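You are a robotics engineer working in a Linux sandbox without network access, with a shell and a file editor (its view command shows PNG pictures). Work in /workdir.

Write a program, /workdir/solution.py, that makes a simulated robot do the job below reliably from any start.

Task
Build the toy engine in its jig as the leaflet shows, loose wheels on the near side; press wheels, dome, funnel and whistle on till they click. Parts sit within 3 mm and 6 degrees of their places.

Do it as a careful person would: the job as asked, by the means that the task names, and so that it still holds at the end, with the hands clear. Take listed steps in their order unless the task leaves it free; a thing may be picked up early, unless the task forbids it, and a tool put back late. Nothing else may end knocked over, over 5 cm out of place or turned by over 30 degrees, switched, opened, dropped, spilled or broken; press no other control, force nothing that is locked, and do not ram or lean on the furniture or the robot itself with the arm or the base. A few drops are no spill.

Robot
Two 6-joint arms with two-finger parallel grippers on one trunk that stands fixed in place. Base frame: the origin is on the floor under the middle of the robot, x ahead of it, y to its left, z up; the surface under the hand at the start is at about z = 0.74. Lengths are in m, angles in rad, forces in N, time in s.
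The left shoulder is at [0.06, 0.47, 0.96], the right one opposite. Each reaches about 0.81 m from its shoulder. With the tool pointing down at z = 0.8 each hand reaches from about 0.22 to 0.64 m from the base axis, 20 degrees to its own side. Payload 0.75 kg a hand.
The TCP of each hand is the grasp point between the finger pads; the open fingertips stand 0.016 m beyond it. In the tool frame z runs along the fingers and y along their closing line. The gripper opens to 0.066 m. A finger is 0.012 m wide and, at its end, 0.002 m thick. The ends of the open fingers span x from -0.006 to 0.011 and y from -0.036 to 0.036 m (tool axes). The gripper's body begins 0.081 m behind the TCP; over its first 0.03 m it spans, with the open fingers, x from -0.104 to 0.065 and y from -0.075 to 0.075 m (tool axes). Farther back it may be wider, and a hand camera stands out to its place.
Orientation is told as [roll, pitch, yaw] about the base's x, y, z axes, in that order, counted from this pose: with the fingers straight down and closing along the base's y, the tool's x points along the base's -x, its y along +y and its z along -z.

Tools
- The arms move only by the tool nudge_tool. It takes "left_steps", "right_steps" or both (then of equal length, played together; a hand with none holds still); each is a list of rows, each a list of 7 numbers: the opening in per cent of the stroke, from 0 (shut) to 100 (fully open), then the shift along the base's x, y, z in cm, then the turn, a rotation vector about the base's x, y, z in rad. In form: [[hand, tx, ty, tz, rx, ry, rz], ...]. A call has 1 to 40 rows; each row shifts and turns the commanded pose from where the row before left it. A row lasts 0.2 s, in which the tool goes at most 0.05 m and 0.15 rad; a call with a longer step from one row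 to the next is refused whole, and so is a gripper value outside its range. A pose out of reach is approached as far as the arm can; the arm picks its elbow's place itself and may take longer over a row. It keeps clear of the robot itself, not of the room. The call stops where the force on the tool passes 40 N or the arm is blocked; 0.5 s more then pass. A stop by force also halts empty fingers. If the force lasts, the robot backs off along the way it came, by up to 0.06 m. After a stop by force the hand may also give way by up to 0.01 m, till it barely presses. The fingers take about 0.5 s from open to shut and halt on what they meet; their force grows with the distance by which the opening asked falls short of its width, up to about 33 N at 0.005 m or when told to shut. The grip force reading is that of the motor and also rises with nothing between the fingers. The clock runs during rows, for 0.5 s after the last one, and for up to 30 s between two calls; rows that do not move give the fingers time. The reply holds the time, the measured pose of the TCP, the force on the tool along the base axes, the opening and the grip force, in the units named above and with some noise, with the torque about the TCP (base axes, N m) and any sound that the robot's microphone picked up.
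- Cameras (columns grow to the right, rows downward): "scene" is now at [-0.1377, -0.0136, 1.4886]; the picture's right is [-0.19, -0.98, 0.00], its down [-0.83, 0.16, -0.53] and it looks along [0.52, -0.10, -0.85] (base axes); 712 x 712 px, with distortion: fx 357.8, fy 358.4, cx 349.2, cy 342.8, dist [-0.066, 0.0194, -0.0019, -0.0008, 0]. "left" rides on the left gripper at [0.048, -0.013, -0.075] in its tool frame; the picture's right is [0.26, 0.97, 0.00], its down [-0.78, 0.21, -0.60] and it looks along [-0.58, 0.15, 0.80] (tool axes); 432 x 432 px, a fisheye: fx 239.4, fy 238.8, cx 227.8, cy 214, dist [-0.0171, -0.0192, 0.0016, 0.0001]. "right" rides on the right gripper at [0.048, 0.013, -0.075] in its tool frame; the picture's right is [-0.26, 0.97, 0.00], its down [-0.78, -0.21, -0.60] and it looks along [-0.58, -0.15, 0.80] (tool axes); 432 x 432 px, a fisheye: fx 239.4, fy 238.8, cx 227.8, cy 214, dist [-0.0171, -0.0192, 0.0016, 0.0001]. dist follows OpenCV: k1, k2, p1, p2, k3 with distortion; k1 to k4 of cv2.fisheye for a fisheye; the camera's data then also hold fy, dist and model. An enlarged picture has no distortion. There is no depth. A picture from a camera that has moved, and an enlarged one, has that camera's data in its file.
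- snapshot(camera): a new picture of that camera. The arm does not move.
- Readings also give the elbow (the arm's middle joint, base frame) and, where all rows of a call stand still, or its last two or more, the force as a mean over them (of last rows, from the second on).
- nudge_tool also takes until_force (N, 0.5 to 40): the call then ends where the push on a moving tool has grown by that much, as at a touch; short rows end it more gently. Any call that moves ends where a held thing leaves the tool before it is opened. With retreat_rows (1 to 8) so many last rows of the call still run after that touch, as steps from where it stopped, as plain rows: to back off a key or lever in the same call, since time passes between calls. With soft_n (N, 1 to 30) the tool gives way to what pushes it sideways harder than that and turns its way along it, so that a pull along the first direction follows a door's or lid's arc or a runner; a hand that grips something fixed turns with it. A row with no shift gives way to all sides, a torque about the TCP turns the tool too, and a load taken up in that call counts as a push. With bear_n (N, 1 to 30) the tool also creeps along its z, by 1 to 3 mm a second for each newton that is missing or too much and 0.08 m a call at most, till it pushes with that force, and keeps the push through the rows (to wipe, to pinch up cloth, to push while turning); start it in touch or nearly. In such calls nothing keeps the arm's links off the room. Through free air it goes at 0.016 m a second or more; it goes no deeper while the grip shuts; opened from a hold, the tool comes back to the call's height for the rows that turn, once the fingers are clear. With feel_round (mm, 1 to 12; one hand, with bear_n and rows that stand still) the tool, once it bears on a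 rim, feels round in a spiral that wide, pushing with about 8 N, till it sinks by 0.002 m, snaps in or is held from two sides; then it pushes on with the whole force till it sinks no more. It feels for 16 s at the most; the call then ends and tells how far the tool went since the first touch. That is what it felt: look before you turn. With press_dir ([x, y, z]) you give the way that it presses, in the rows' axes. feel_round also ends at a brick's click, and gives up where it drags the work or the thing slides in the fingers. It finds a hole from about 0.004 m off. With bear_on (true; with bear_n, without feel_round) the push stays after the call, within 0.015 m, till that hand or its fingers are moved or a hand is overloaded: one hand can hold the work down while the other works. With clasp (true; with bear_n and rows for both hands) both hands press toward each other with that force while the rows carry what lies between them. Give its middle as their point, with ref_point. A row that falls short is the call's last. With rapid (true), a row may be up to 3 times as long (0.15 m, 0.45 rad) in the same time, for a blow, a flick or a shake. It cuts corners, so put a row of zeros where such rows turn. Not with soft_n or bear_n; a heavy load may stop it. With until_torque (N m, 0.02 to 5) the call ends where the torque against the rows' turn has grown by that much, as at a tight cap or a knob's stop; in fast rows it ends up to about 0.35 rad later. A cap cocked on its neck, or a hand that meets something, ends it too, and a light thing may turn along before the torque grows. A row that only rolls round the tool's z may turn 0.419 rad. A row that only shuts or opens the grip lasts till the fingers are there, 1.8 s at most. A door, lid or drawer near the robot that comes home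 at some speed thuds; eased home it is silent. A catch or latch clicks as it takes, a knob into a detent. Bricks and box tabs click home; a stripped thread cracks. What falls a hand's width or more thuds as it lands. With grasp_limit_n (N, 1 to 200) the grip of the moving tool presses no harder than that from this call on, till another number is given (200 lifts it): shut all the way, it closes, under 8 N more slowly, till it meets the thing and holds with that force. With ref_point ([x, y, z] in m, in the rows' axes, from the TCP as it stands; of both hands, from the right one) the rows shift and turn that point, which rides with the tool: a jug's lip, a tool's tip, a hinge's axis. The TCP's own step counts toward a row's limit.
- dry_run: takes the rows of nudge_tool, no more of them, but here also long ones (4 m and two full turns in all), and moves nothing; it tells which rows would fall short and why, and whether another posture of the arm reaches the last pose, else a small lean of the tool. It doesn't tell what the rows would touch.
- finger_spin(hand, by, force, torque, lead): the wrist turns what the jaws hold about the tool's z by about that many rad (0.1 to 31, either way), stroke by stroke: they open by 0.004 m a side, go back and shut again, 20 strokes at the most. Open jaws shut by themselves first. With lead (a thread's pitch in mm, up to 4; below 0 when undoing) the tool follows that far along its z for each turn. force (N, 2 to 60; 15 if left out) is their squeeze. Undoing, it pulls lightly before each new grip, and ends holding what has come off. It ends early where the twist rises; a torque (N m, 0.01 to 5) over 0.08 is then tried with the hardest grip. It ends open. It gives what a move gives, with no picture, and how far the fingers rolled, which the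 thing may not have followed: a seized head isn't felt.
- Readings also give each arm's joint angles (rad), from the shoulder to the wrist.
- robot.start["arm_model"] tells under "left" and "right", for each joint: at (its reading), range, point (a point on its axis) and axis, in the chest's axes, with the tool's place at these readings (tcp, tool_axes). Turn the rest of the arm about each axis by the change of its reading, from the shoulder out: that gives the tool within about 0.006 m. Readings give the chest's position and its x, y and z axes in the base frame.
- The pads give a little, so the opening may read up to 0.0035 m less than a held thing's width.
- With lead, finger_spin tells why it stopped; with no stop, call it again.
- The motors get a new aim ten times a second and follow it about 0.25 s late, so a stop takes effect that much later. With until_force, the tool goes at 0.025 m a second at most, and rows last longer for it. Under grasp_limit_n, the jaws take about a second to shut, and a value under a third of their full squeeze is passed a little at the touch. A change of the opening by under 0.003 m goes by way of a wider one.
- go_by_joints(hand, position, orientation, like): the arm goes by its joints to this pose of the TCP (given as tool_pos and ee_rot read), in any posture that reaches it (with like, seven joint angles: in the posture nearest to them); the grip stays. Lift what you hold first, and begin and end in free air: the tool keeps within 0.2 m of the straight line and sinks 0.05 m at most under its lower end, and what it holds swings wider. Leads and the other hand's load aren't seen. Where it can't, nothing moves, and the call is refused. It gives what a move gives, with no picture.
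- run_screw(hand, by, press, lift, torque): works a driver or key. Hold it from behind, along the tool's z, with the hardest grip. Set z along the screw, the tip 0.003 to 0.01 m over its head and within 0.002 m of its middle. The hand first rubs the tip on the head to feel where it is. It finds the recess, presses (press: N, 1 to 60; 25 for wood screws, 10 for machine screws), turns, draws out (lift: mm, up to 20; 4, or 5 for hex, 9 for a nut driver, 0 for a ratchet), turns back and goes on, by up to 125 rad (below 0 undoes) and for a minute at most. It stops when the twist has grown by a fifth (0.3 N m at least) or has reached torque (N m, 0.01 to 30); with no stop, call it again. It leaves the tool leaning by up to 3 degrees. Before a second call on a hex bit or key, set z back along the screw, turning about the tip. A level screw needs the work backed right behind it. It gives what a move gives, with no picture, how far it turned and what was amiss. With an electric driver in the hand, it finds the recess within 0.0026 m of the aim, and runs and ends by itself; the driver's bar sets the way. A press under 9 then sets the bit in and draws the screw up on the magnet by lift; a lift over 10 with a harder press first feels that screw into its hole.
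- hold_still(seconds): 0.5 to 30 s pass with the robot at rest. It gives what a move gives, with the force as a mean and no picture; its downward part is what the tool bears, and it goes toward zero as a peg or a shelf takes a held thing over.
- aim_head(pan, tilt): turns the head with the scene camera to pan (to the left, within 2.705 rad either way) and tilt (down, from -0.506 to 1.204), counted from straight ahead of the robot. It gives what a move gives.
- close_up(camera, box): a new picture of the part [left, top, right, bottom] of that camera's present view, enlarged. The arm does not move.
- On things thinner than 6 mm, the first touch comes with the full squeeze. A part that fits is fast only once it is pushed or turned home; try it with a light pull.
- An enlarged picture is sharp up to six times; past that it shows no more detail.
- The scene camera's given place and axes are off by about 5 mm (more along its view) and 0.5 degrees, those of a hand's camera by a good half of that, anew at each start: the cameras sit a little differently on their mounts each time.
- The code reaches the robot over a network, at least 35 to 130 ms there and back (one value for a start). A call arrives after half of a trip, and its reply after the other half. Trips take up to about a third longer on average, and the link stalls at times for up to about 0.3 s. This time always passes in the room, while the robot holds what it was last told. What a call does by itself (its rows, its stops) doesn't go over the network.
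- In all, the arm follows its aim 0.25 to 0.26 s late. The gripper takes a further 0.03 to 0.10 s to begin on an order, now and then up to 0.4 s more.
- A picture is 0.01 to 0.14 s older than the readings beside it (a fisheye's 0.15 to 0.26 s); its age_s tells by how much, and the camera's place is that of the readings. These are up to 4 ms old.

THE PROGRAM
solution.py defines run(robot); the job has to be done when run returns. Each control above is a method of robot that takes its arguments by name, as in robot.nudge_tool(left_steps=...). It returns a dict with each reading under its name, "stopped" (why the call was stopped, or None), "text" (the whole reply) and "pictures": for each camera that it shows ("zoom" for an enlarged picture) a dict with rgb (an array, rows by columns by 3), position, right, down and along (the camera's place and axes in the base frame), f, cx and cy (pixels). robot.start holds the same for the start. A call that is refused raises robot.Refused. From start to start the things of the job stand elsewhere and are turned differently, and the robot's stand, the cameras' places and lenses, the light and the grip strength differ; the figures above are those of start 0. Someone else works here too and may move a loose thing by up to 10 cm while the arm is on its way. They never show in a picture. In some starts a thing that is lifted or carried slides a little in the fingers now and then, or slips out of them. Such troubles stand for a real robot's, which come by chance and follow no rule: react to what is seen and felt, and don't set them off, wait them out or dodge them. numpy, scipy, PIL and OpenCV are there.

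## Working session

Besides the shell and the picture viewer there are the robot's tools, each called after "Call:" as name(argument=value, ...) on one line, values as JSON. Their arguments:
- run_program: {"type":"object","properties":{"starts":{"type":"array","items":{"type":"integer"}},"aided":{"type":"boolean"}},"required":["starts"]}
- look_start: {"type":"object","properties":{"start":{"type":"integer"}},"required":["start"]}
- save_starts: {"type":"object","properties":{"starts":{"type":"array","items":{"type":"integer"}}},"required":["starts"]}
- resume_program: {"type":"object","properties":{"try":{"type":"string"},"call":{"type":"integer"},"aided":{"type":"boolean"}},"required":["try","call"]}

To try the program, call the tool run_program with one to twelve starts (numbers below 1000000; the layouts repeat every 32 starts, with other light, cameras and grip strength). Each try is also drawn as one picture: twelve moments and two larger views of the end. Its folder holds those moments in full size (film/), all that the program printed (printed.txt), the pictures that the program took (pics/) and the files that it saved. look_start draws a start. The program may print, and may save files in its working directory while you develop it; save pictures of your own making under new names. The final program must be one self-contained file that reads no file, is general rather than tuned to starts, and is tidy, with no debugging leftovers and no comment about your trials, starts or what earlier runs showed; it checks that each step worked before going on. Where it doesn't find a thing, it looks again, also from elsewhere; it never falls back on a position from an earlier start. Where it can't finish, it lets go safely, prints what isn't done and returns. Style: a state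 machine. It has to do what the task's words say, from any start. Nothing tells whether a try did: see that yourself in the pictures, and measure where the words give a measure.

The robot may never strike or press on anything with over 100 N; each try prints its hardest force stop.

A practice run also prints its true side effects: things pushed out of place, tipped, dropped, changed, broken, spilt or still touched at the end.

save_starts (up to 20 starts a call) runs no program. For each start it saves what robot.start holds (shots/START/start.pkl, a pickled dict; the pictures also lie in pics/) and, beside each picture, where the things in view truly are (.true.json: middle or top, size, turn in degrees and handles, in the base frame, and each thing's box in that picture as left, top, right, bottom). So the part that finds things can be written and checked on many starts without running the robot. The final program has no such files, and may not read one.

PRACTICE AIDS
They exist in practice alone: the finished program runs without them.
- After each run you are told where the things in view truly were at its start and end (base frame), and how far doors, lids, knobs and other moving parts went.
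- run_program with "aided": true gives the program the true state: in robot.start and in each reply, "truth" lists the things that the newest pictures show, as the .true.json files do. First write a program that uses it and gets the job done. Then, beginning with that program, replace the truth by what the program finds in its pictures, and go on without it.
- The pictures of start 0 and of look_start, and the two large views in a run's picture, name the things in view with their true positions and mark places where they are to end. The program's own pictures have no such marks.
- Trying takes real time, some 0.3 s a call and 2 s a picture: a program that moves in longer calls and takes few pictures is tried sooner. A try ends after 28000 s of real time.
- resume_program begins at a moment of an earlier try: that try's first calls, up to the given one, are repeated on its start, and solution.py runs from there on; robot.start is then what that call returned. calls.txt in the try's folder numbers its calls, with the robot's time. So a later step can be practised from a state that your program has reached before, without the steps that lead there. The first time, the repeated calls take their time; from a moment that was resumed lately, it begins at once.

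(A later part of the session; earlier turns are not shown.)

```bash
cd /workdir; cat src/i_hands.py; cat runs/031_start11/o.txt | cut -c1-200 | tail -32
```

```text
# ----------------------------------------------------------------------------- handling

PADS = np.array([PAD_MIDDLE, 0, FINGERTIP])
RETRY_OFFSETS = np.array([(0, 0, 0), (0, 0, 0), (0, 1.3, 0.012), (0, -1.3, -0.012), (1.3, 0, -0.012), (-1.3, 0, 0.012)]) * (MM, MM, 1)


class Load:
    """A part in the fingers; hold is where the hand is in the part's frame."""

    def __init__(self, arm, thing, grasp, hold):
        self.arm, self.thing, self.grasp, self.hold = arm, thing, grasp, hold

    @property
    def place(self):
        return self.arm.tool @ inv(self.hold)

    @property
    def firm(self):
        return -5 * MM < self.arm.gap - self.grasp.width < 3 * MM


class Hands:
    """What the arms can do with the parts. One arm works at a time, while the other is parked."""

    def __init__(self, link, eyes, arms, world):
        self.link, self.eyes, self.arms, self.world = link, eyes, arms, world
        self.calibrated, self.out, self.load, self.way_out = set(), None, None, None

    def along(self, vector):
        """A vector of the jig's frame in the world."""
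        return self.world.jig[:3, :3] @ vector

    def park(self):
        if self.out:
            self.travel(self.out, PARKING[self.out.hand])
            self.out = None

    def travel(self, arm, tool, opening=None):
        """Takes the hand to a pose by a way that clears everything, once the other arm is out of the way."""
        if self.out is not arm:
            self.park()
            self.out = arm
        goal = arm.calibration.joints(arm.hand, tool)
        if not np.isfinite(goal).all():
            raise Trouble(f"a pose is out of the {arm.hand} arm's reach")
        load = self.load.thing.kind.bodies(inv(self.load.hold)) if self.load else []
        cluster = Cluster(hand_bodies(np.eye(4), max(arm.opening, arm.gap, opening or 0)) + load)
        planner = Planner(self.world, self.arms, self.world.bodies(self.load and self.load.thing))
        route = planner.route(arm, cluster, goal, 0.02 if arm in self.calibrated else 0.045)
        arm.opening, self.way_out = opening or arm.opening, None
        arm.swing(*route)

    def outlooks(self, arm, point, count):
        """Postures, well above everything, in which the hand's camera looks at a point."""
        random, planner, postures = np.random.default_rng(0), Planner(self.world, self.arms, self.world.bodies()), []
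        toward = unit((SHOULDERS[arm.hand] - point) * (1, 1, 0))
        for _ in range(20 * count):
            place = point + toward * random.uniform(0, 0.3) + random.uniform((-0.1, -0.1, 0.12), (0.1, 0.1, 0.26))
            tool = pose(place, rot(np.r_[random.normal(0, 0.45, 2), 0]) @ rot(Z * random.uniform(-np.pi, np.pi)) @ DOWN)
            camera, q = tool @ CAMERA_MOUNTS[arm.hand], arm.reach(tool)
            if strain(q) < 2 and camera[:3, 2] @ unit(point + Z * 0.04 - camera[:3, 3]) > 0.88 and len(postures) < count:
                room, height = planner.clearance(arm, hand_cluster(66), q, 0.05)
                postures += [(q, tool, point - camera[:3, 3])] if room >= 0.05 and height > 0.11 else []
        return postures

    def calibrate(self, arm):
        """Looks at the jig from the postures that tell the most about the arm, and at the fingers."""
        def worth(k):
            distance = norm(postures[k][2])
            noise = np.repeat([distance ** 2 * 0.01, distance * 0.008], 3) ** 2
            return np.linalg.slogdet(arm.calibration.camera_doubt(arm.hand, postures[k][0]) / noise + np.eye(6))[1]

        postures, seen = self.outlooks(arm, self.world.jig[:3, 3], 150), 0
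        for gap in [FULL_GAP, 0.02, 0.04] * 4:
            if seen < 7 and postures:
                self.travel(arm, postures.pop(max(range(len(postures)), key=worth))[1], opening=gap)
                view = self.eyes.hand_view(arm)
                seen += self.eyes.sight_engine(arm, view) is not None
                self.eyes.sight_fingers(arm, view)
        if seen < 4:
            raise Trouble(f"the {arm.hand} hand's camera does not find the jig")
        self.calibrated.add(arm)

    def sweep(self, fallen):
        """Looks over the table with the hands' cameras till all parts are found, first where the head cannot see."""
        jig = self.world.jig[:3, 3]
        for places in ([(-0.2, 0.12), (-0.2, 0.38)], [(0.1, 0.08), (0.12, 0.38), (-0.05, 0.3)]):
            for (arm, side), (x, y) in itertools.product(zip(self.arms, (1, -1)), places):
                point = jig + (x, side * y, 0)
                if self.world.missing() and (postures := self.outlooks(arm, point, 60)):
                    self.travel(arm, min(postures, key=lambda posture: unit(posture[2])[2])[1], opening=FULL_GAP)
                    self.world.things += self.eyes.search(self.eyes.hand_view(arm), point, 0.2, self.world.missing(), fallen)

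    def grasp(self, thing, choice):
        """Closes the fingers on a part. Tells whether it still lay where the choice was made for."""
        arm, grasp, turn = choice.arm, choice.grasp, inv(thing.pose) @ choice.place
        self.travel(arm, shifted(choice.tool @ BACK, Z * 0.025), opening=grasp.opening)
        for doubt, back in ((3 * MM, 0.022), (1 * MM, 0.004)):
            view = self.eyes.hand_view(arm)
            if not self.eyes.locate_loose(arm, view, thing, doubt, 12 * doubt):
                found = self.eyes.search(view, thing.middle, 0.14, [thing.kind], not thing.upright, without=thing)
                if not found:
                    raise Trouble(f"the {thing.kind.name} is not where it was")
                thing.pose = found[0].pose
                self.withdraw()
                return False
            target = thing.pose @ turn @ grasp.tool
            self.way_out = target @ BACK
            arm.glide(target @ pose(-Z * back))
        arm.settle(target @ pose(-Z * back), tolerance(1.5, 1.5, 1.5, 0.03), PADS)
        arm.settle(target, tolerance(1, 1, 0.8, 0.03), PADS)
        arm.set_gap(0)
        off, closing = difference(inv(thing.pose @ turn) @ arm.tool, grasp.tool), grasp.tool[:3, 1]
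        hold = stepped(grasp.tool, np.r_[off[:3] - closing * (off[:3] @ closing), closing * (off[3:] @ closing)])
        load = Load(arm, thing, grasp, hold)
        if not load.firm:
            arm.set_gap(grasp.opening)
            raise Trouble(f"the fingers did not close squarely on the {thing.kind.name}")
        self.load, self.way_out = load, shifted(arm.tool, Z * LIFT)
        return True

    def withdraw(self):
        """Takes the hand out of the narrow place where it is, if it is in one."""
        if self.way_out is not None:
            target, self.way_out = self.way_out, None
            self.out.glide(target)

    def let_go(self):
        arm, release = self.load.arm, self.load.grasp.release
        arm.relax()
        self.load.thing.pose = self.load.place
        self.load, self.way_out = None, arm.tool @ BACK
        arm.set_gap(release)
        self.withdraw()

    def look(self, seat=np.eye(4)):
        """Sees how the part is held. Gives its seat on the engine, as the same picture shows it."""
        load, view = self.load, self.eyes.hand_view(self.load.arm)
        load.thing.pose = load.place
        fix = self.eyes.sight_engine(load.arm, view)
        if not (load.firm and self.eyes.sight_held(view, load)):
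            raise Trouble(f"the {load.thing.kind.name} is not in the fingers as it was")
        return view, seat if fix is None else fix @ seat

    def set_down(self, choice):
        load, arm = self.load, self.load.arm
        self.travel(arm, pose(Z * 0.03) @ choice.place @ load.hold)
        self.eyes.sight_held(self.eyes.hand_view(arm), load)
        target = choice.place @ load.hold
        self.way_out = shifted(target, Z * LIFT)
        arm.glide(shifted(target, Z * 7 * MM))
        arm.advance(target, PADS, -Z, -1.5 * MM, 2.5 * MM, 1.5 * MM)
        self.let_go()
        load.thing.pose, load.thing.relays = choice.place, load.thing.relays + 1
        if not self.eyes.locate_loose(arm, self.eyes.hand_view(arm), load.thing, 3 * MM, 0.2):
            raise Trouble(f"the {load.thing.kind.name} does not lie as it was set down")

    def rake(self, plan):
        """Slides the footplate out against a part and back."""
        arm = self.load.arm
        start = self.way_out = shifted(arm.tool, Z * 3 * MM)
        plan.raked.relays += 1
        arm.glide(start)
        arm.glide(shifted(start, plan.put.tool[:3, 3] - plan.pick.tool[:3, 3]), 0.007)
        arm.glide(start, 0.012)
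        arm.advance(start, PADS, -Z, -4 * MM, 2 * MM, 1.5 * MM)
        self.let_go()

    def hover(self, step, choice, offset):
        """Brings the part to an offset from its place. Gives that place, in a turn that suits how it is now held."""
        load = self.load
        for _ in range(3):
            place = pose(-Z * step.short) @ choice.place
            self.travel(load.arm, pose(self.along(offset)) @ place @ load.hold)
            view, _ = self.look()
            if (np.abs(difference(load.hold, choice.grasp.tool)) < tolerance(2, 2, 2, 0.04)).all():
                break
            planner = Planner(self.world, [load.arm], self.world.bodies(load.thing))
            choices = planner.fits(step, [(load.arm, load.grasp.slid(load.hold))]).ranked(1)
            if not choices:
                raise Trouble(f"the {step.kind.name} has slid too far in the fingers")
            choice = choices[0]
            if norm(difference(pose(-Z * step.short) @ choice.place, place)) < 0.01:
                break
        return view, place

    def fit(self, step, choice):
        """Lowers the part onto the engine, searching a little if it lands on a rim. A cap is then pressed home."""
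        load, arm = self.load, self.load.arm
        _, place = self.hover(step, choice, step.aside + Z * (step.catches[0] + 0.012))
        self.way_out, middle = arm.tool, apply(self.world.jig, (0, step.y, step.place[2, 3]))
        self.link.clicked()
        for x, y, turn in RETRY_OFFSETS:
            arm.glide(pose(self.along(step.aside) + Z * (step.catches[0] + 0.005)) @ place @ load.hold)
            seat = motion(np.r_[self.along(step.aside) + (x, y, 0), 0, 0, turn], middle) @ self.look(place)[1]
            if self.lower(step, seat @ load.hold, apply(inv(place @ load.hold), middle)):
                break
            arm.relax()
        else:
            raise Trouble(f"{step} does not go in")
        if step.kind in CAPS:
            load.thing.clicked = self.press(arm, apply(inv(load.hold), load.thing.kind.middle))
        self.let_go()
        load.thing.pose, load.thing.step = place, step

    def lower(self, step, target, point):
        """Goes down past each catch in short strides, and takes over where it guides the part. Tells whether it got there."""
        arm = self.load.arm
        arm.settle(shifted(target, Z * (step.catches[0] + 0.003)), tolerance(0.4, 0.4, 1.5, 0.006), point)
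        for catch in step.catches:
            if not (arm.advance(target, point, -Z, catch + 3 * MM, 8 * MM, 8 * MM)
                    and arm.advance(target, point, -Z, max(catch - 4.5 * MM, step.short), 2 * MM, 3.5 * MM)):
                return False
            target = shifted(target, -arm.miss(target, point)[:3] * (1, 1, 0))
        if not arm.advance(target, point, -Z, max(3 * MM, step.short), 8 * MM, 8 * MM):
            return step.kind in CAPS
        if step.kind is AXLE:
            arm.advance(shifted(target, Z * 2 * MM), point, self.along(-X), -6 * MM, 2 * MM, 1.5 * MM)
            target = shifted(target, -arm.miss(target, point)[:3] * (1, 0, 0))
        arm.advance(target, point, -Z, step.short or -1.5 * MM, 1.5 * MM, 1.2 * MM)
        return True

    def press(self, arm, point):
        for force in (5, 9, 14, 20):
            arm.bear(-Z * force, point)
            if self.link.clicked():
                return True
        return False

    def thread(self, step, choice):
        """Slides the wheel onto its axle, which is watched through the wheel's hole."""
        load, arm, axle = self.load, self.load.arm, self.world.axle_of(step)
        view, place = self.hover(step, choice, np.array([-0.025, 0, 0.042]))
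        if not self.eyes.sight_axle(self.eyes.enlarged(arm.hand, view, apply(axle.pose, Z * 0.06), 0.016), axle, slice(1, 2), 0.04):
            raise Trouble(f"{axle.step} does not show")

        def before_end(distance):
            turn = rot(turn_between(place[:3, 2], axle.pose[:3, 2]))
            return pose(apply(axle.pose, Z * (AXLE.height + distance)), turn @ place[:3, :3]) @ load.hold

        self.way_out, fine = before_end(0.018), tolerance(0.6, 0.2, 0.2, 0.005)
        arm.glide(before_end(0.014))
        arm.settle(before_end(0.009), tolerance(2, 1, 1, 0.015), inv(load.hold)[:3, 3], tries=4)
        for _ in range(14):
            if not self.eyes.sight_through_wheel(load, axle):
                raise Trouble(f"{axle.step} does not show through the wheel")
            point = inv(load.hold)[:3, 3]
            miss = arm.miss(before_end(0), point)[:3]
            left = -miss @ axle.pose[:3, 2]
            if left < -3 * MM:
                break
            aligned = norm(miss + axle.pose[:3, 2] * left) < 0.8 * MM
            onward = min(4 * MM, left - 1.5 * MM) if left > 2.5 * MM else 2 * MM * aligned
            arm.steer(arm.miss(before_end(left - onward), point), point, fine)
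        else:
            raise Trouble(f"{step} does not go onto its axle")
        start, end = arm.tool, pose(self.along(np.array([-2, 0, 0.5]) * MM)) @ place @ load.hold
        for share in (0.25, 0.5, 0.75, 1):
            arm.steer(arm.miss(stepped(start, difference(end, start) * share), point), point, fine)
        self.let_go()
        load.thing.step, axle.pose = step, self.world.jig @ axle.step.place

    def pinch(self, wheel, bearing, grip):
        """Presses a wheel onto its axle: one fingertip bears on the far wheel's tread while the other closes on the hub."""
        world, axle = self.world, self.world.axle_of(wheel.step)
        others = [body for thing in world.things if thing not in (wheel, axle) for body in thing.bodies]
        choice = Planner(world, self.arms, world.fixtures() + [Body(JIG, world.jig)] + others).pinches(wheel.step)
        if not choice:
            raise Trouble(f"no hand can get at {wheel.step} to press it")
        arm, outward, tip = choice.arm, choice.place[:3, 2], inv(choice.grasp.tool)[:3, 3]
        self.travel(arm, shifted(choice.tool, outward * 0.025), opening=FULL_GAP)
        self.way_out = arm.tool
        arm.glide(shifted(choice.tool, outward * 0.007))
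        view = self.eyes.hand_view(arm)
        self.eyes.sight_engine(arm, view)
        if not self.eyes.locate(view, wheel, spread_of((2 * MM, 0.4 * MM, 0.4 * MM), 0), 0.5):
            raise Trouble(f"{wheel.step} does not show")
        hub = apply(inv(world.jig) @ wheel.pose, Z * WHEEL.height)[0]
        target = shifted(choice.tool, self.along(X * (hub + 0.0357)))
        arm.settle(shifted(target, outward * 3 * MM), tolerance(0.5, 1, 1, 0.01), tip)
        arm.settle(shifted(target, outward * 0.5 * MM), tolerance(0.4, 0.8, 0.5, 0.01), tip)
        self.link.clicked()
        for force in (3, 7, bearing):
            arm.bear(-outward * force - self.along(X) * 0.1 * force, tip)
        arm.set_gap(arm.gap - 5.5 * MM, grip)
        arm.relax()
        arm.set_gap(FULL_GAP)
        self.withdraw()
        wheel.clicked = self.link.clicked()

    def inspect(self, thing):
        """Checks, with the hand that has just let go, that a part sits in its place."""
        arm, step = self.out, thing.step
        view = self.eyes.hand_view(arm)
        self.eyes.sight_engine(arm, view, without=thing)
        if thing.kind is AXLE:
            seen = self.eyes.sight_axle(view, thing, slice(2), 0.05)
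        else:
            seen = self.eyes.locate(view, thing, spread_of(1.5 * MM, (0, 0, 0 if thing.kind.round else 0.02)), 0.5)
        off = thing.middle - apply(self.world.jig @ step.place, thing.kind.middle)
        if not seen or norm(off) > (5 * MM if thing.kind in (AXLE, WHEEL) else 3 * MM):
            raise Trouble(f"{step} does not sit in its place")


 103   engine v19 0.94/259 [ 0.1  0.2 -0.1]
 110   engine v20 0.96/126 [0.1 0.2 0.1]
 119   engine v21 0.82/146 [-0.  -0.1  0. ]
 124   engine v22 0.95/204 [ 0.1 -0.2  0.2]
 129   engine v23 0.96/191 [ 0.3 -0.1  0. ]
 129 PLAN s55 [the axle at +52 mm] axle at [322. 272.] left lean 45>45 w 8.0 cost 1.0+1.7 FIT 4s
 129 PICK call 55 real 94
 139   locate axle v24 0.97/40 True [-1.   0.4 -0.1  0.   0.   0. ]
 141   locate axle v25 0.96/53 True [ 0.1 -0.4  0.4  0.   0.   0. ]
 142   settle n 0 [ 0.3  0.4  0.9 -2.   1.3 -2.8]
 144   settle n 2 [ 0.5  0.2 -0.4 -4.4 -0.9 -2.6]
 145   gap 0.0 -> 8.8
 146 FIT call 66 real 103
 155   engine v26 0.92/308 [-0.1  0.1 -0. ]
 155   held v26 0.89/20 True [-0.2  0.8  0.7 -6.1  8.1 -1.2] gap 8.8
 157   engine v27 0.91/286 [-0.2  0.   0.3]
 157   held v27 0.83/22 True [-1.2  0.7  1.6 -6.1 -1.6 -3.8] gap 8.8
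 160   settle n 3 [-0.4  0.1 -0.6 -1.5  3.5  4.8]
 161   adv True n 2 end 50.0 miss [ -0.4  -0.8 -50.    3.4   4.    0.2] lag [-0.1  1.1 -0.8]
 164   adv True n 4 end 42.5 miss [ -0.5  -0.7 -42.2   4.3   0.6   1.7] lag [-0.3  1.4 -0.5]
 170   adv True n 7 end 14.0 miss [ -0.4   1.4 -13.6   9.5   2.2  -3.4] lag [ 1.8 -0.7  1.4]
 174   adv True n 5 end 6.5 miss [-0.8 -1.  -6.6 -3.7  1.6 -3.5] lag [4.1 1.6 2.8]
 176   adv True n 3 end 3.0 miss [-0.4  1.  -3.3  1.7  8.5 -4.6] lag [5.2 0.3 6.6]
 177   adv False n 1 end -6.0 miss [-0.2  1.2 -0.2  1.   1.1  2. ] lag [ 7.  -0.4  6.4]
 179   adv True n 3 end -1.5 miss [ 0.4  0.4  1.2 -1.7  1.3  5. ] lag [ 7.  -0.7  7.4]
 182   gap 12.0 -> 11.9
 183 INSPECT call 103 real 132
 184   engine v28 0.89/202 [-0.1  0.3  0.4]
 184   axle v28 0.32/81 False tip [-34.  52.  33.] tilt 0.0
 184 TROUBLE the axle at +52 mm does not sit in its place
 184 HALT
 184 END calls 105 views 28 real 133 cpu 27
```

```bash
cd /workdir; cat src/g_plan.py
```

```text
# ----------------------------------------------------------------------------- planning

PARKING = {hand: pose((0.25, side * 0.55, 1.12), DOWN) for hand, side in zip(HANDS, (1, -1))}
LEANS = (0, 12, 24, 30, 36, 45, 54, 63, 78, 90, 102, 117, 126, 135, 145, 160, 180)
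BACK = pose(-Z * 0.03)
LIFT = 0.04
FOREARM_CLUSTER = Cluster([Body(Shape().box((-35, 35), (-35, 35), (-300, 0)), np.eye(4))])


def hand_bodies(tool, gap):
    return finger_bodies(tool, gap) + [Body(PALM, tool)]


@functools.cache
def hand_cluster(gap_in_mm):
    return Cluster(hand_bodies(np.eye(4), gap_in_mm * MM))


@functools.cache
def finger_cluster(side):
    return Cluster([Body(FINGERS[side], np.eye(4))])


@functools.cache
def part_cluster(kind):
    return Cluster(kind.bodies(np.eye(4)))


HAND_CORNERS = hand_cluster(50).corners[ConvexHull(hand_cluster(50).corners).vertices]


class Grasp:
    """Where the hand is in a part's frame, how wide it is on its way there, and how wide once it lets go."""

    def __init__(self, tool, width, opening, lean=0.0, cost=0.0):
        self.tool, self.width, self.opening, self.lean, self.cost = tool, width, opening, lean, cost
        self.release = min(opening, max(width + 4 * MM, opening - 7 * MM))

    @property
    def sliding(self):
        """The same grasp where the table bears the part's weight."""
        return Grasp(self.tool, self.width, self.opening, self.lean)

    def slid(self, tool):
        return Grasp(tool, self.width, self.opening, self.lean, self.cost)


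def grasp_at(kind, grip, lean, skew=0.0, roll=0.0):
    """A grip taken with the hand leaning about the closing line; None unless just the pads touch the part."""
    part, across = part_cluster(kind), np.cross(grip.closing, Z)
    askew = rot(Z * skew) @ rot(across * roll)
    closing, along = askew @ grip.closing, askew @ rot(grip.closing * lean) @ -Z
    turn = np.c_[np.cross(closing, along), closing, along]
    point = grip.point(lean) + Z * (len(grip.band) - 1) * grip.width / 2 * abs(np.tan(roll))
    tool = pose(point - turn @ (PAD_MIDDLE, 0, FINGERTIP - grip.depth), turn)

    def clear(gap, back):
        return part.clearance(hand_cluster(round(gap / MM)), tool @ pose(-Z * back), 0.01) > 1.4 * MM

    def touches(side):
        return part.clearance(finger_cluster(side), shifted(tool, Z * 2 * MM) @ pose(Y * side * (grip.width / 2 - 3 * MM)), 0.01) < 0

    openings = np.minimum(grip.width + np.array([11, 18, 25]) * MM, FULL_GAP)
    opening = next((gap for gap in openings if all(clear(gap - 2 * MM, back) for back in (0, 0.008, 0.018, 0.03))), None)
    if opening and (all(map(touches, FINGERS)) if skew or roll else clear(grip.width + 4 * MM, 0)):
        return Grasp(tool, grip.width, opening, lean, grip.cost + 3 * np.hypot(skew, roll))


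@functools.cache
def grasps_of(kind):
    leans = {side * lean for lean in LEANS for side in (1, -1) if lean < (110 if kind.flips else 180)} | {0 if kind.flips else 180}
    rolls = (0, 18 * DEG, -18 * DEG) if kind in (BOILER, SMOKEBOX) else (0,)
    return list(filter(None, (grasp_at(kind, grip, lean * DEG, 0, roll) for grip in kind.grips for lean in sorted(leans) for roll in rolls
                              if not roll or grip.closing is Y)))


@functools.cache
def askew_grasps_of(kind):
    """Grasps that are not square to the part's faces: good enough to fetch it from the edge of the reach."""
    skews, rolls = ((0, 9, -9), (0, 5.5, -5.5)) if kind is PLATE else ((0, 14, -14, 26, -26), (0, 10, -10, 24, -24))
    angles = itertools.product((24, -24, 36, -36, 45, -45, 54, -54), skews[:1 if kind.round else None], rolls)
    return list(filter(None, (grasp_at(kind, grip, *np.radians(turns)) for turns in angles for grip in kind.grips
                              if 0 < np.hypot(*turns[1:]) < 30)))


def strain(q):
    """A cost for postures near the joints' limits or with a stretched elbow; infinite out of reach."""
    room = np.minimum(q - JOINT_RANGE[0], JOINT_RANGE[1] - q) - (0.12, 0.025, 0.27, 0.12, 0.1, 0.12)
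    cost = (np.maximum(0, 1 - room / (0.3, 0.12, 0.5, 0.8, 0.35, 0.6)) ** 2) @ (1, 1, 4, 1, 1.5, 1)
    return np.where((room > 0).all(-1), cost + 0.05 * np.abs(q[..., 5]), np.inf)


def lean_costs(tools):
    """A cost for a leaning hand; infinite where it lies nearly flat or touches the table."""
    lean = np.arccos(np.clip(-tools[..., 2, 2], -1, 1))
    height = (tools[..., 2, :3] @ HAND_CORNERS.T).min(-1) + tools[..., 2, 3] - TABLE
    return np.where((lean < 72 * DEG) & (height > 1.1 * MM), (lean / 0.8) ** 2, np.inf)


def posture_costs(arm, tools, lift):
    """What poses of the hand cost on a bare table, if it also has to get to where the lift takes it."""
    costs = lean_costs(tools)
    possible = np.isfinite(costs)
    costs[possible] += np.maximum(strain(arm.reach(tools[possible])), 0.5 * strain(arm.reach(pose(lift) @ tools[possible])))
    return costs


class Choice:
    """A pose of a part at which an arm can hold it with a grasp."""

    def __init__(self, cost, arm, grasp, place):
        self.cost, self.arm, self.grasp, self.place = cost, arm, grasp, place
        self.tool = place @ grasp.tool


class Options:
    """The ways to hold a part at one of some poses, by pairs of an arm and a grasp.

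    Each pair has a cheap lower bound on its cost; its clearance is only worked out when asked for."""

    def __init__(self, planner, pairs, places, lift, fitting):
        self.planner, self.pairs, self.places, self.lift, self.fitting = planner, pairs, places, lift, fitting
        self.costs = np.array([[grasp.cost / 2] * len(places) for _, grasp in pairs])
        for arm in planner.arms:
            if own := [k for k, pair in enumerate(pairs) if pair[0] is arm]:
                self.costs[own] += posture_costs(arm, places @ np.array([[pairs[k][1].tool] for k in own]), lift)
        self.bounds, self.choices = self.costs.min(1), {}

    def sweep(self, choice):
        """The hand's gap and its poses at the part, on its way back, and on its way in from the side."""
        tools = [choice.tool, choice.tool @ BACK] + ([] if self.lift[2] else [shifted(choice.tool, self.lift)])
        return choice.grasp.release if self.fitting else choice.grasp.opening, tools

    def best(self, k):
        if k not in self.choices:
            (arm, grasp), best = self.pairs[k], Choice(np.inf, *self.pairs[k], self.places[0])
            for i in np.argsort(self.costs[k]):
                if self.costs[k, i] >= best.cost:
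                    break
                choice = Choice(self.costs[k, i], arm, grasp, self.places[i])
                choice.cost += self.planner.crowding(arm, *self.sweep(choice))
                best = min(best, choice, key=lambda option: option.cost)
            self.choices[k] = best
        return self.choices[k]

    def ranked(self, count, extra=0.0):
        """The best few choices, each with its cost plus the extra one of its pair."""
        found, extra = [], np.broadcast_to(extra, self.bounds.shape)
        for k in np.argsort(self.bounds + extra):
            if self.bounds[k] + extra[k] >= (found[count - 1][0] if len(found) >= count else np.inf):
                break
            if np.isfinite(self.best(k).cost):
                found = sorted(found + [(self.best(k).cost + extra[k], k)])
        return [self.best(k) for _, k in found[:count]]

    def least(self):
        return min([choice.cost for choice in self.ranked(1)], default=np.inf)

    def takes(self, kind, rest):
        """The best few choices with which the part could be set down in a rest."""
        tools = pose(Z * TABLE) @ rest @ kind.symmetries @ np.array([[grasp.tool] for _, grasp in self.pairs])
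        return self.ranked(10, lean_costs(tools).min(1))


class Plan:
    """A part is to be picked and then fitted for a step, or slid against a part that is to be raked out, or else set down."""

    def __init__(self, cost, thing, pick, put, step=None, raked=None):
        self.cost, self.thing, self.pick, self.put, self.step, self.raked = cost, thing, pick, put, step, raked


def cheapest(options):
    return min((option for option in options if option and np.isfinite(option.cost)), key=lambda option: option.cost, default=None)


class Planner:
    """Chooses grasps, places and ways among some bodies that stand on the table."""

    def __init__(self, world, arms, bodies):
        self.world, self.arms, self.obstacles = world, arms, Cluster(bodies)

    def clearance(self, arm, cluster, q, limit):
        """How far the hand and the forearm keep from things, and how high the hand's lowest point is."""
        tool = arm.calibration.tool(arm.hand, q)
        forearm = pose(tool[:3, 3] - tool[:3, 2] * HAND_LENGTH, about_z(q[0]) @ about_y(q[1] + q[2]))
        room = self.obstacles.clearance(cluster, tool, limit)
        if forearm[2, 3] < TABLE + 0.3:
            room = min(room, self.obstacles.clearance(FOREARM_CLUSTER, forearm, limit))
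        return room, (cluster.corners @ tool[2, :3]).min() + tool[2, 3] - TABLE

    def crowding(self, arm, gap, tools):
        """What it costs that things come near the hand in these poses; infinite if they touch."""
        room = 0.01
        for q in arm.reach(np.array(tools)):
            room = self.clearance(arm, hand_cluster(round(gap / MM)), q, room)[0] if np.isfinite(q).all() else 0
            if room < 0.8 * MM:
                return np.inf
        return 3 * (1 - room / 0.01) ** 3

    def picks(self, kind, place, pairs=None):
        return Options(self, pairs or list(itertools.product(self.arms, grasps_of(kind))), place @ kind.symmetries, Z * LIFT, False)

    def fetches(self, thing):
        """The picks for setting a part down elsewhere: square ones, or askew ones if there is no other way."""
        picks = self.picks(thing.kind, thing.pose)
        if picks.least() > 6 and (askew := askew_grasps_of(thing.kind)):
            return self.picks(thing.kind, thing.pose, picks.pairs + list(itertools.product(self.arms, askew)))
        return picks

    def fits(self, step, pairs=None):
        pairs = pairs or list(itertools.product(self.arms, grasps_of(step.kind)))
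        places = pose(Z * step.short) @ self.world.jig @ step.place @ step.kind.symmetries
        options = Options(self, pairs, places, step.entry * (step.catches[0] + 0.012 - step.short), True)
        if step.kind is WHEEL:
            options.bounds += [0 if 20 * DEG < grasp.lean < 40 * DEG else np.inf for _, grasp in pairs]
        return options

    def spots(self, kind, rest):
        """Poses at which a part can be set down clear of everything else, and what their crowding costs."""
        grid = self.world.jig[:3, 3] + np.mgrid[-0.2:0.2:0.02, -0.45:0.46:0.025, 0:1].reshape(3, -1).T
        radius = np.linalg.norm(apply(rest, kind.corners)[:, :2], axis=1).max()
        room = np.min([self.obstacles.distances(grid + Z * height) for height in (0.004, 0.11)], axis=0) - radius
        turns = [pose(rotation=rot(Z * yaw)) @ rest for yaw in np.arange(12) * np.pi / 6]
        turns = turns[:1] if kind.round and abs(rest[2, 2]) > 0.99 else turns
        free = np.flatnonzero((room > (-0.07 if kind is PLATE else 0.018)) & (grid[:, 0] > 0.25))
        free = free[::len(free) * len(turns) // 2500 + 1]
        return (np.array([pose(grid[k]) @ turn for k in free for turn in turns]).reshape(-1, 4, 4),
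                np.repeat(2 * (1 - room[free].clip(0, 0.07) / 0.07) ** 2, len(turns)))

    def relay(self, thing, takes, onward, rest):
        """A plan that sets the part down in a rest with one of the takes, where one of the onward choices gets at it."""
        kind, legs = thing.kind, [takes] + ([onward] if onward else [])
        spots, crowding = self.spots(kind, rest)
        if not takes or not len(spots):
            return None
        places = spots[:, None] @ kind.symmetries
        bounds = [np.array([end.cost + posture_costs(end.arm, places @ end.grasp.tool, Z * LIFT).min(1) for end in leg]) for leg in legs]
        totals, best = crowding + sum(bound.min(0) for bound in bounds), None
        roomy = (k for k in np.argsort(totals) if np.isfinite(totals[k]) and self.room(kind, spots[k]) > 0.014)
        for k in itertools.islice(roomy, 50):
            if best and totals[k] > best.cost - 0.1:
                break
            ways = [cheapest(Plan(leg[i].cost + at.cost, thing, leg[i], at) for i in np.argsort(bound[:, k])[:2]
                             for at in self.picks(kind, spots[k], [(leg[i].arm, leg[i].grasp)]).ranked(1))
                    for leg, bound in zip(legs, bounds)]
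            if all(ways):
                best = cheapest([best, Plan(crowding[k] + sum(way.cost for way in ways), thing, ways[0].pick, ways[0].put)])
        return best

    def direct(self, thing, puts, step=None):
        """The best plan that puts the part in place with the grasp that picks it."""
        picks, best = self.picks(thing.kind, thing.pose), None
        for k in np.argsort(picks.bounds + puts.bounds):
            if picks.bounds[k] + puts.bounds[k] >= (best.cost if best else np.inf):
                break
            if np.isfinite(picks.best(k).cost):
                best = cheapest([best, Plan(picks.best(k).cost + puts.best(k).cost, thing, picks.best(k), puts.best(k), step)])
        return best

    def room(self, kind, place):
        return self.obstacles.clearance(part_cluster(kind), place, 0.02)

    def strokes(self, plate, start, thing, margin):
        """Plans that slide the footplate lengthwise from a pose, so that its end pushes a part to where it can be picked."""
        ahead = apply(inv(start), thing.middle)
        direction, pairs = start[:3, 0] * np.sign(ahead[0]), [(arm, grasp.sliding) for arm in self.arms for grasp in grasps_of(PLATE)]
        gap = ((apply(thing.pose, thing.kind.corners) - start[:3, 3]) @ direction).min() - PLATE.corners[:, 0].max()
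        shorter = np.inf
        for push in np.arange(0.04, 0.25, 0.025) if abs(ahead[1]) < 0.024 and -2 * MM < gap < 0.08 else ():
            moved, stroke = shifted(thing.pose, direction * push), direction * (gap + push)
            if min(self.room(PLATE, start), self.room(PLATE, shifted(start, stroke))) < margin or self.room(thing.kind, moved) < 2 * MM:
                return
            ends = Options(self, pairs, shifted(start, stroke) @ PLATE.symmetries, -stroke, False).ranked(1)
            if not ends:
                return
            end, fetch = ends[0], self.picks(thing.kind, moved).least()
            yield Plan(end.cost + 0.7 * fetch + 0.3 * min(shorter, 8) + 40 * abs(ahead[1]), plate,
                       Choice(end.cost, end.arm, end.grasp, shifted(end.place, -stroke)), end, raked=thing)
            shorter = fetch

    def detour(self, thing, puts):
        """The best plan that sets the part down on the way to its place, upright if one move can do that."""
        kind, picks, onward = thing.kind, self.fetches(thing), puts.ranked(6)
        rests = kind.rests[:1] + [rest for rest in kind.rests[1:] if not thing.upright and abs(rest[2, 2] - thing.pose[2, 2]) > 0.5]
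        for targets, rest in itertools.product((onward, []), rests) if onward else ():
            if relay := self.relay(thing, picks.takes(kind, rest), targets, rest):
                relay.cost += 2 + 3 * thing.relays + (0 if targets else 20)
                return relay
        return None

    def pinches(self, step):
        """The best way to pinch a wheelset: one fingertip on top of the far wheel, the other at the near hub."""
        choices = []
        for arm, lean, side in itertools.product(self.arms, np.arange(-35, 36, 5) * DEG, (1, -1)):
            turn = rot(X * lean) @ rot(-Y * 19.5 * DEG) @ rot(Z * side * np.pi / 2) @ DOWN
            tip = np.array([PAD_MIDDLE, np.sign(turn[0, 1]) * FULL_GAP / 2, FINGERTIP])
            tread = self.world.jig @ pose((0.025, step.y, AXLE_HEIGHT * MM), rot(X * lean)) @ pose(Z * 0.022)
            tool = pose(tread[:3, 3] - self.world.jig[:3, :3] @ turn @ tip, self.world.jig[:3, :3] @ turn)
            cost = posture_costs(arm, tool[None], tread[:3, 2] * 0.03)[0] + (lean / 0.6) ** 2
            if np.isfinite(cost):
                cost += self.crowding(arm, FULL_GAP, [tool, shifted(tool, tread[:3, 2] * 0.025)])
                choices.append(Choice(cost, arm, Grasp(inv(tread) @ tool, FULL_GAP, FULL_GAP), tread))
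        return cheapest(choices)

    def raised(self, arm, cluster, q, level):
        """The posture in which the hand's lowest point is up at a level, drawn in as far as the reach needs."""
        tool = arm.calibration.tool(arm.hand, q)
        lift = Z * max(0, level - self.clearance(arm, cluster, q, 0)[1])
        inward = unit((SHOULDERS[arm.hand] - tool[:3, 3] + tool[:3, 2] * HAND_LENGTH) * (1, 1, 0))
        options = arm.reach(np.array([shifted(tool, lift + inward * pull) for pull in np.arange(0, 0.25, 0.01)]))
        return next((option for option in options if option[2] > min(q[2], 0.55)), q + (0, -2 * lift[2], 0, 0, 0, 0))

    def route(self, arm, cluster, goal, margin):
        """Postures that lead the hand to the goal over everything in between."""
        ends = [(arm.calibration.tool(arm.hand, q)[:3, 3], self.clearance(arm, cluster, q, margin)[0]) for q in (arm.q, goal)]

        def shortfall(q):
            place = arm.calibration.tool(arm.hand, q)[:3, 3]
            room, height = self.clearance(arm, cluster, q, margin)
            return min([margin] + [room + 0.2 * norm(place - end) for end, room in ends]) - min(room, height + 0.01) - 2 * MM

        routes = []
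        for level in (0.085, 0.13, 0.18, 0.23, 0.29):
            knots = [arm.q] + [self.raised(arm, cluster, q, level) for q in (arm.q, goal)] + [goal]
            path = [q for a, b in zip(knots, knots[1:]) for q in np.linspace(a, b, int(norm((b - a) * (5, 5, 4, 2, 2, 1)) / 0.15) + 2)]
            routes.append((max(map(shortfall, path)), knots[1:]))
            if routes[-1][0] <= 0:
                break
        return min(routes, key=lambda route: route[0])[1]


def first(plans):
    return next(filter(None, plans), None)


def plan_step(world, arms, step):
    """The next thing to do for a step: fit a part, bring one into reach, or clear away what is in the way."""
    planners = {thing: Planner(world, arms, world.bodies(thing)) for thing in world.loose_things() if thing.kind is step.kind}
    best = cheapest(planner.direct(thing, planner.fits(step), step) for thing, planner in planners.items())
    for thing, planner in planners.items():
        if not best or best.cost > planner.picks(thing.kind, thing.pose).least() + planner.fits(step).least() + 3:
            best = cheapest([best, planner.detour(thing, planner.fits(step))])
    bare = Planner(world, arms, world.fixtures() + world.engine())
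    for thing, planner in planners.items():
        for options in (lambda among: among.fits(step), lambda among: among.fetches(thing))[:1 if best else 2]:
            free = options(bare)
            if options(planner).least() > free.least() + 2.5:
                gap, tools = free.sweep(free.ranked(1)[0])
                if plan := plan_clearing(world, arms, [thing], [body for tool in tools for body in hand_bodies(tool, gap)]):
                    return plan
    return best or first(plan_raking(world, arms, thing) for thing in planners)


def in_the_way(world, spared, sweep):
    """The loose parts that some bodies would touch."""
    cluster = Cluster(sweep)
    return [thing for thing in world.loose_things() if thing not in spared
            and cluster.clearance(part_cluster(thing.kind), thing.pose, 0.01) < 4 * MM]


def plan_clearing(world, arms, spared, sweep):
    """A plan that takes a loose part out of the way of some bodies."""
    shadow = [Body(body.shape, shifted(body.pose, -Z * drop)) for body in sweep for drop in (0, 0.04)]
    return first(plan_removal(world, arms, thing, shadow) for thing in in_the_way(world, spared, sweep) if thing.relays < 3)


def plan_removal(world, arms, thing, shunned=(), takes=None):
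    """A plan that sets a part down where it is in nobody's way and can be picked when its turn comes."""
    picks, step = Planner(world, arms, world.bodies(thing)).fetches(thing), last_step(thing.kind)
    onward = Planner(world, arms, world.fixtures() + world.engine_before(step)).fits(step).ranked(6)
    apron = [Body(APRON, world.jig)] if any(map(world.lacks, STEPS[:6])) else []
    later = Planner(world, arms, world.bodies(thing) + world.engine_before(step) + apron + list(shunned))
    return first(later.relay(thing, takes or picks.takes(thing.kind, rest), targets, rest) for rest in thing.kind.rests for targets in (onward, []))


def plan_raking(world, arms, thing):
    """The next thing to do so that the footplate pushes a part out of where no hand gets at it."""
    plate = first(other for other in world.loose_things() if other.kind is PLATE and other is not thing and other.upright)
    if not plate or thing.relays > 3:
        return None
    bare = Planner(world, arms, world.fixtures() + world.engine())
    stuck = [other for other in world.loose_things() if other is thing or bare.fetches(other).least() > 8]
    crowded = Planner(world, arms, world.fixtures() + world.engine() + [body for other in stuck for body in other.bodies])
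    plans = [(plan.cost - 3, True, plan) for plan in bare.strokes(plate, plate.pose, thing, 2 * MM)]
    for side, turn, aside in itertools.product((1, -1), np.arange(-36, 37, 12) * DEG, (0, 0.016, -0.016)):
        line = pose(np.r_[thing.middle[:2], TABLE], rot(Z * (side * np.pi / 2 + turn)))
        starts = (line @ pose((-back, aside, 0)) for back in np.arange(0.14, 0.24, 0.01))
        if (start := next((start for start in starts if crowded.room(PLATE, start) > 0.008), None)) is not None:
            plans += [(plan.cost, False, plan) for plan in bare.strokes(plate, start, thing, 0.007)]
    ranking = []
    for cost, ready, plan in sorted((row for row in plans if np.isfinite(row[0])), key=lambda row: row[0])[:40]:
        strokes = np.linspace(0, plan.put.place[:3, 3] - plan.pick.place[:3, 3], 5)
        sweep = [body for stroke in strokes for body in hand_bodies(shifted(plan.pick.tool, stroke), FULL_GAP)
                 + PLATE.bodies(shifted(plan.pick.place, stroke)) + thing.kind.bodies(shifted(thing.pose, stroke))]
        blockers = in_the_way(world, stuck + [plate], sweep)
        ranking.append((cost + 1.5 * len(blockers), ready, plan, sweep if blockers else None))
    planner = Planner(world, arms, world.bodies(plate))
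    return first(plan_clearing(world, arms, stuck + [plate], sweep) if sweep else plan if ready
                 else first(way(plate, planner.picks(PLATE, plan.pick.place)) for way in (planner.direct, planner.detour))
                 for _, ready, plan, sweep in sorted(ranking, key=lambda row: row[0])[:12])


def plan_ahead(world, arms, step):
    """A plan that fetches a part from where the growing engine would shut it in, while the footplate is still at hand."""
    now = Planner(world, arms, world.fixtures() + world.engine())
    for thing in world.loose_things():
        if thing.kind is not step.kind and thing.relays < 3:
            later = Planner(world, arms, world.fixtures() + world.engine_before(last_step(thing.kind))).picks(thing.kind, thing.pose).least()
            if later > 2 and later > min(now.picks(thing.kind, thing.pose).least() + 2, 8):
                plan = plan_removal(world, arms, thing) if later > 8 or not thing.relays else None
                if plan := plan or later > 8 and step.kind is PLATE and plan_raking(world, arms, thing):
                    return plan
    return None
```

```bash
cd /workdir; cat dev/mont.py; ls runs/031_start5 runs/031_start11 | head -120; python3 dev/mont.py 4 480 runs/031_start5 v042.jpg v044.jpg v046.jpg v048.jpg v050.jpg v052.jpg v041.jpg v038.jpg
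```

```text
import sys,glob
from PIL import Image, ImageDraw
def mont(files,cols,size,out='/workdir/tmp/m.png'):
    rows=(len(files)+cols-1)//cols
    W=Image.new('RGB',(cols*size,rows*size))
    for i,f in enumerate(files):
        im=Image.open(f).convert('RGB'); s=size/max(im.size); im=im.resize((int(im.size[0]*s),int(im.size[1]*s)),Image.LANCZOS)
        ImageDraw.Draw(im).text((3,3),f.split('/')[-1][:-4],fill=(255,0,255))
        W.paste(im,((i%cols)*size,(i//cols)*size))
    W.save(out)
if __name__=='__main__':
    cols,size,d=int(sys.argv[1]),int(sys.argv[2]),sys.argv[3]
    fs=[]
    for a in sys.argv[4:]:
        if a.isdigit(): fs+=sorted(glob.glob(f'{d}/pics/{int(a):03d}_*.png'))
        else: fs+=sorted(glob.glob(f'{d}/{a}'))
    mont(fs,cols,size)
runs/031_start11:
calls.txt
film
film.png
o.txt
pics
printed.txt
s0055.pkl
s0066.pkl
s0105.pkl
solution.py
v010.jpg
v010.pkl
v011.jpg
v011.pkl
v012.jpg
v012.pkl
v013.jpg
v013.pkl
v014.jpg
v014.pkl
v015.jpg
v015.pkl
v016.jpg
v016.pkl
v017.jpg
v017.pkl
v018.jpg
v018.pkl
v019.jpg
v019.pkl
v020.jpg
v020.pkl
v021.jpg
v021.pkl
v022.jpg
v022.pkl
v023.jpg
v023.pkl
v024.jpg
v024.pkl
v025.jpg
v025.pkl
v026.jpg
v026.pkl
v027.jpg
v027.pkl
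v028.jpg
v028.pkl
world.pkl

runs/031_start5:
calls.txt
film
film.png
o.txt
pics
printed.txt
s0054.pkl
s0064.pkl
s0100.pkl
s0113.pkl
s0153.pkl
s0166.pkl
s0199.pkl
s0210.pkl
s0235.pkl
solution.py
v010.jpg
v010.pkl
v011.jpg
v011.pkl
v012.jpg
v012.pkl
v013.jpg
v013.pkl
v014.jpg
v014.pkl
v015.jpg
v015.pkl
v016.jpg
v016.pkl
v017.jpg
v017.pkl
v018.jpg
v018.pkl
v019.jpg
v019.pkl
v020.jpg
v020.pkl
v021.jpg
v021.pkl
v022.jpg
v022.pkl
v023.jpg
v023.pkl
v024.jpg
v024.pkl
v025.jpg
v025.pkl
v026.jpg
v026.pkl
v027.jpg
v027.pkl
v028.jpg
v028.pkl
v029.jpg
v029.pkl
v030.jpg
v030.pkl
v031.jpg
v031.pkl
v032.jpg
v032.pkl
v033.jpg
v033.pkl
v034.jpg
v034.pkl
v035.jpg
v035.pkl
```

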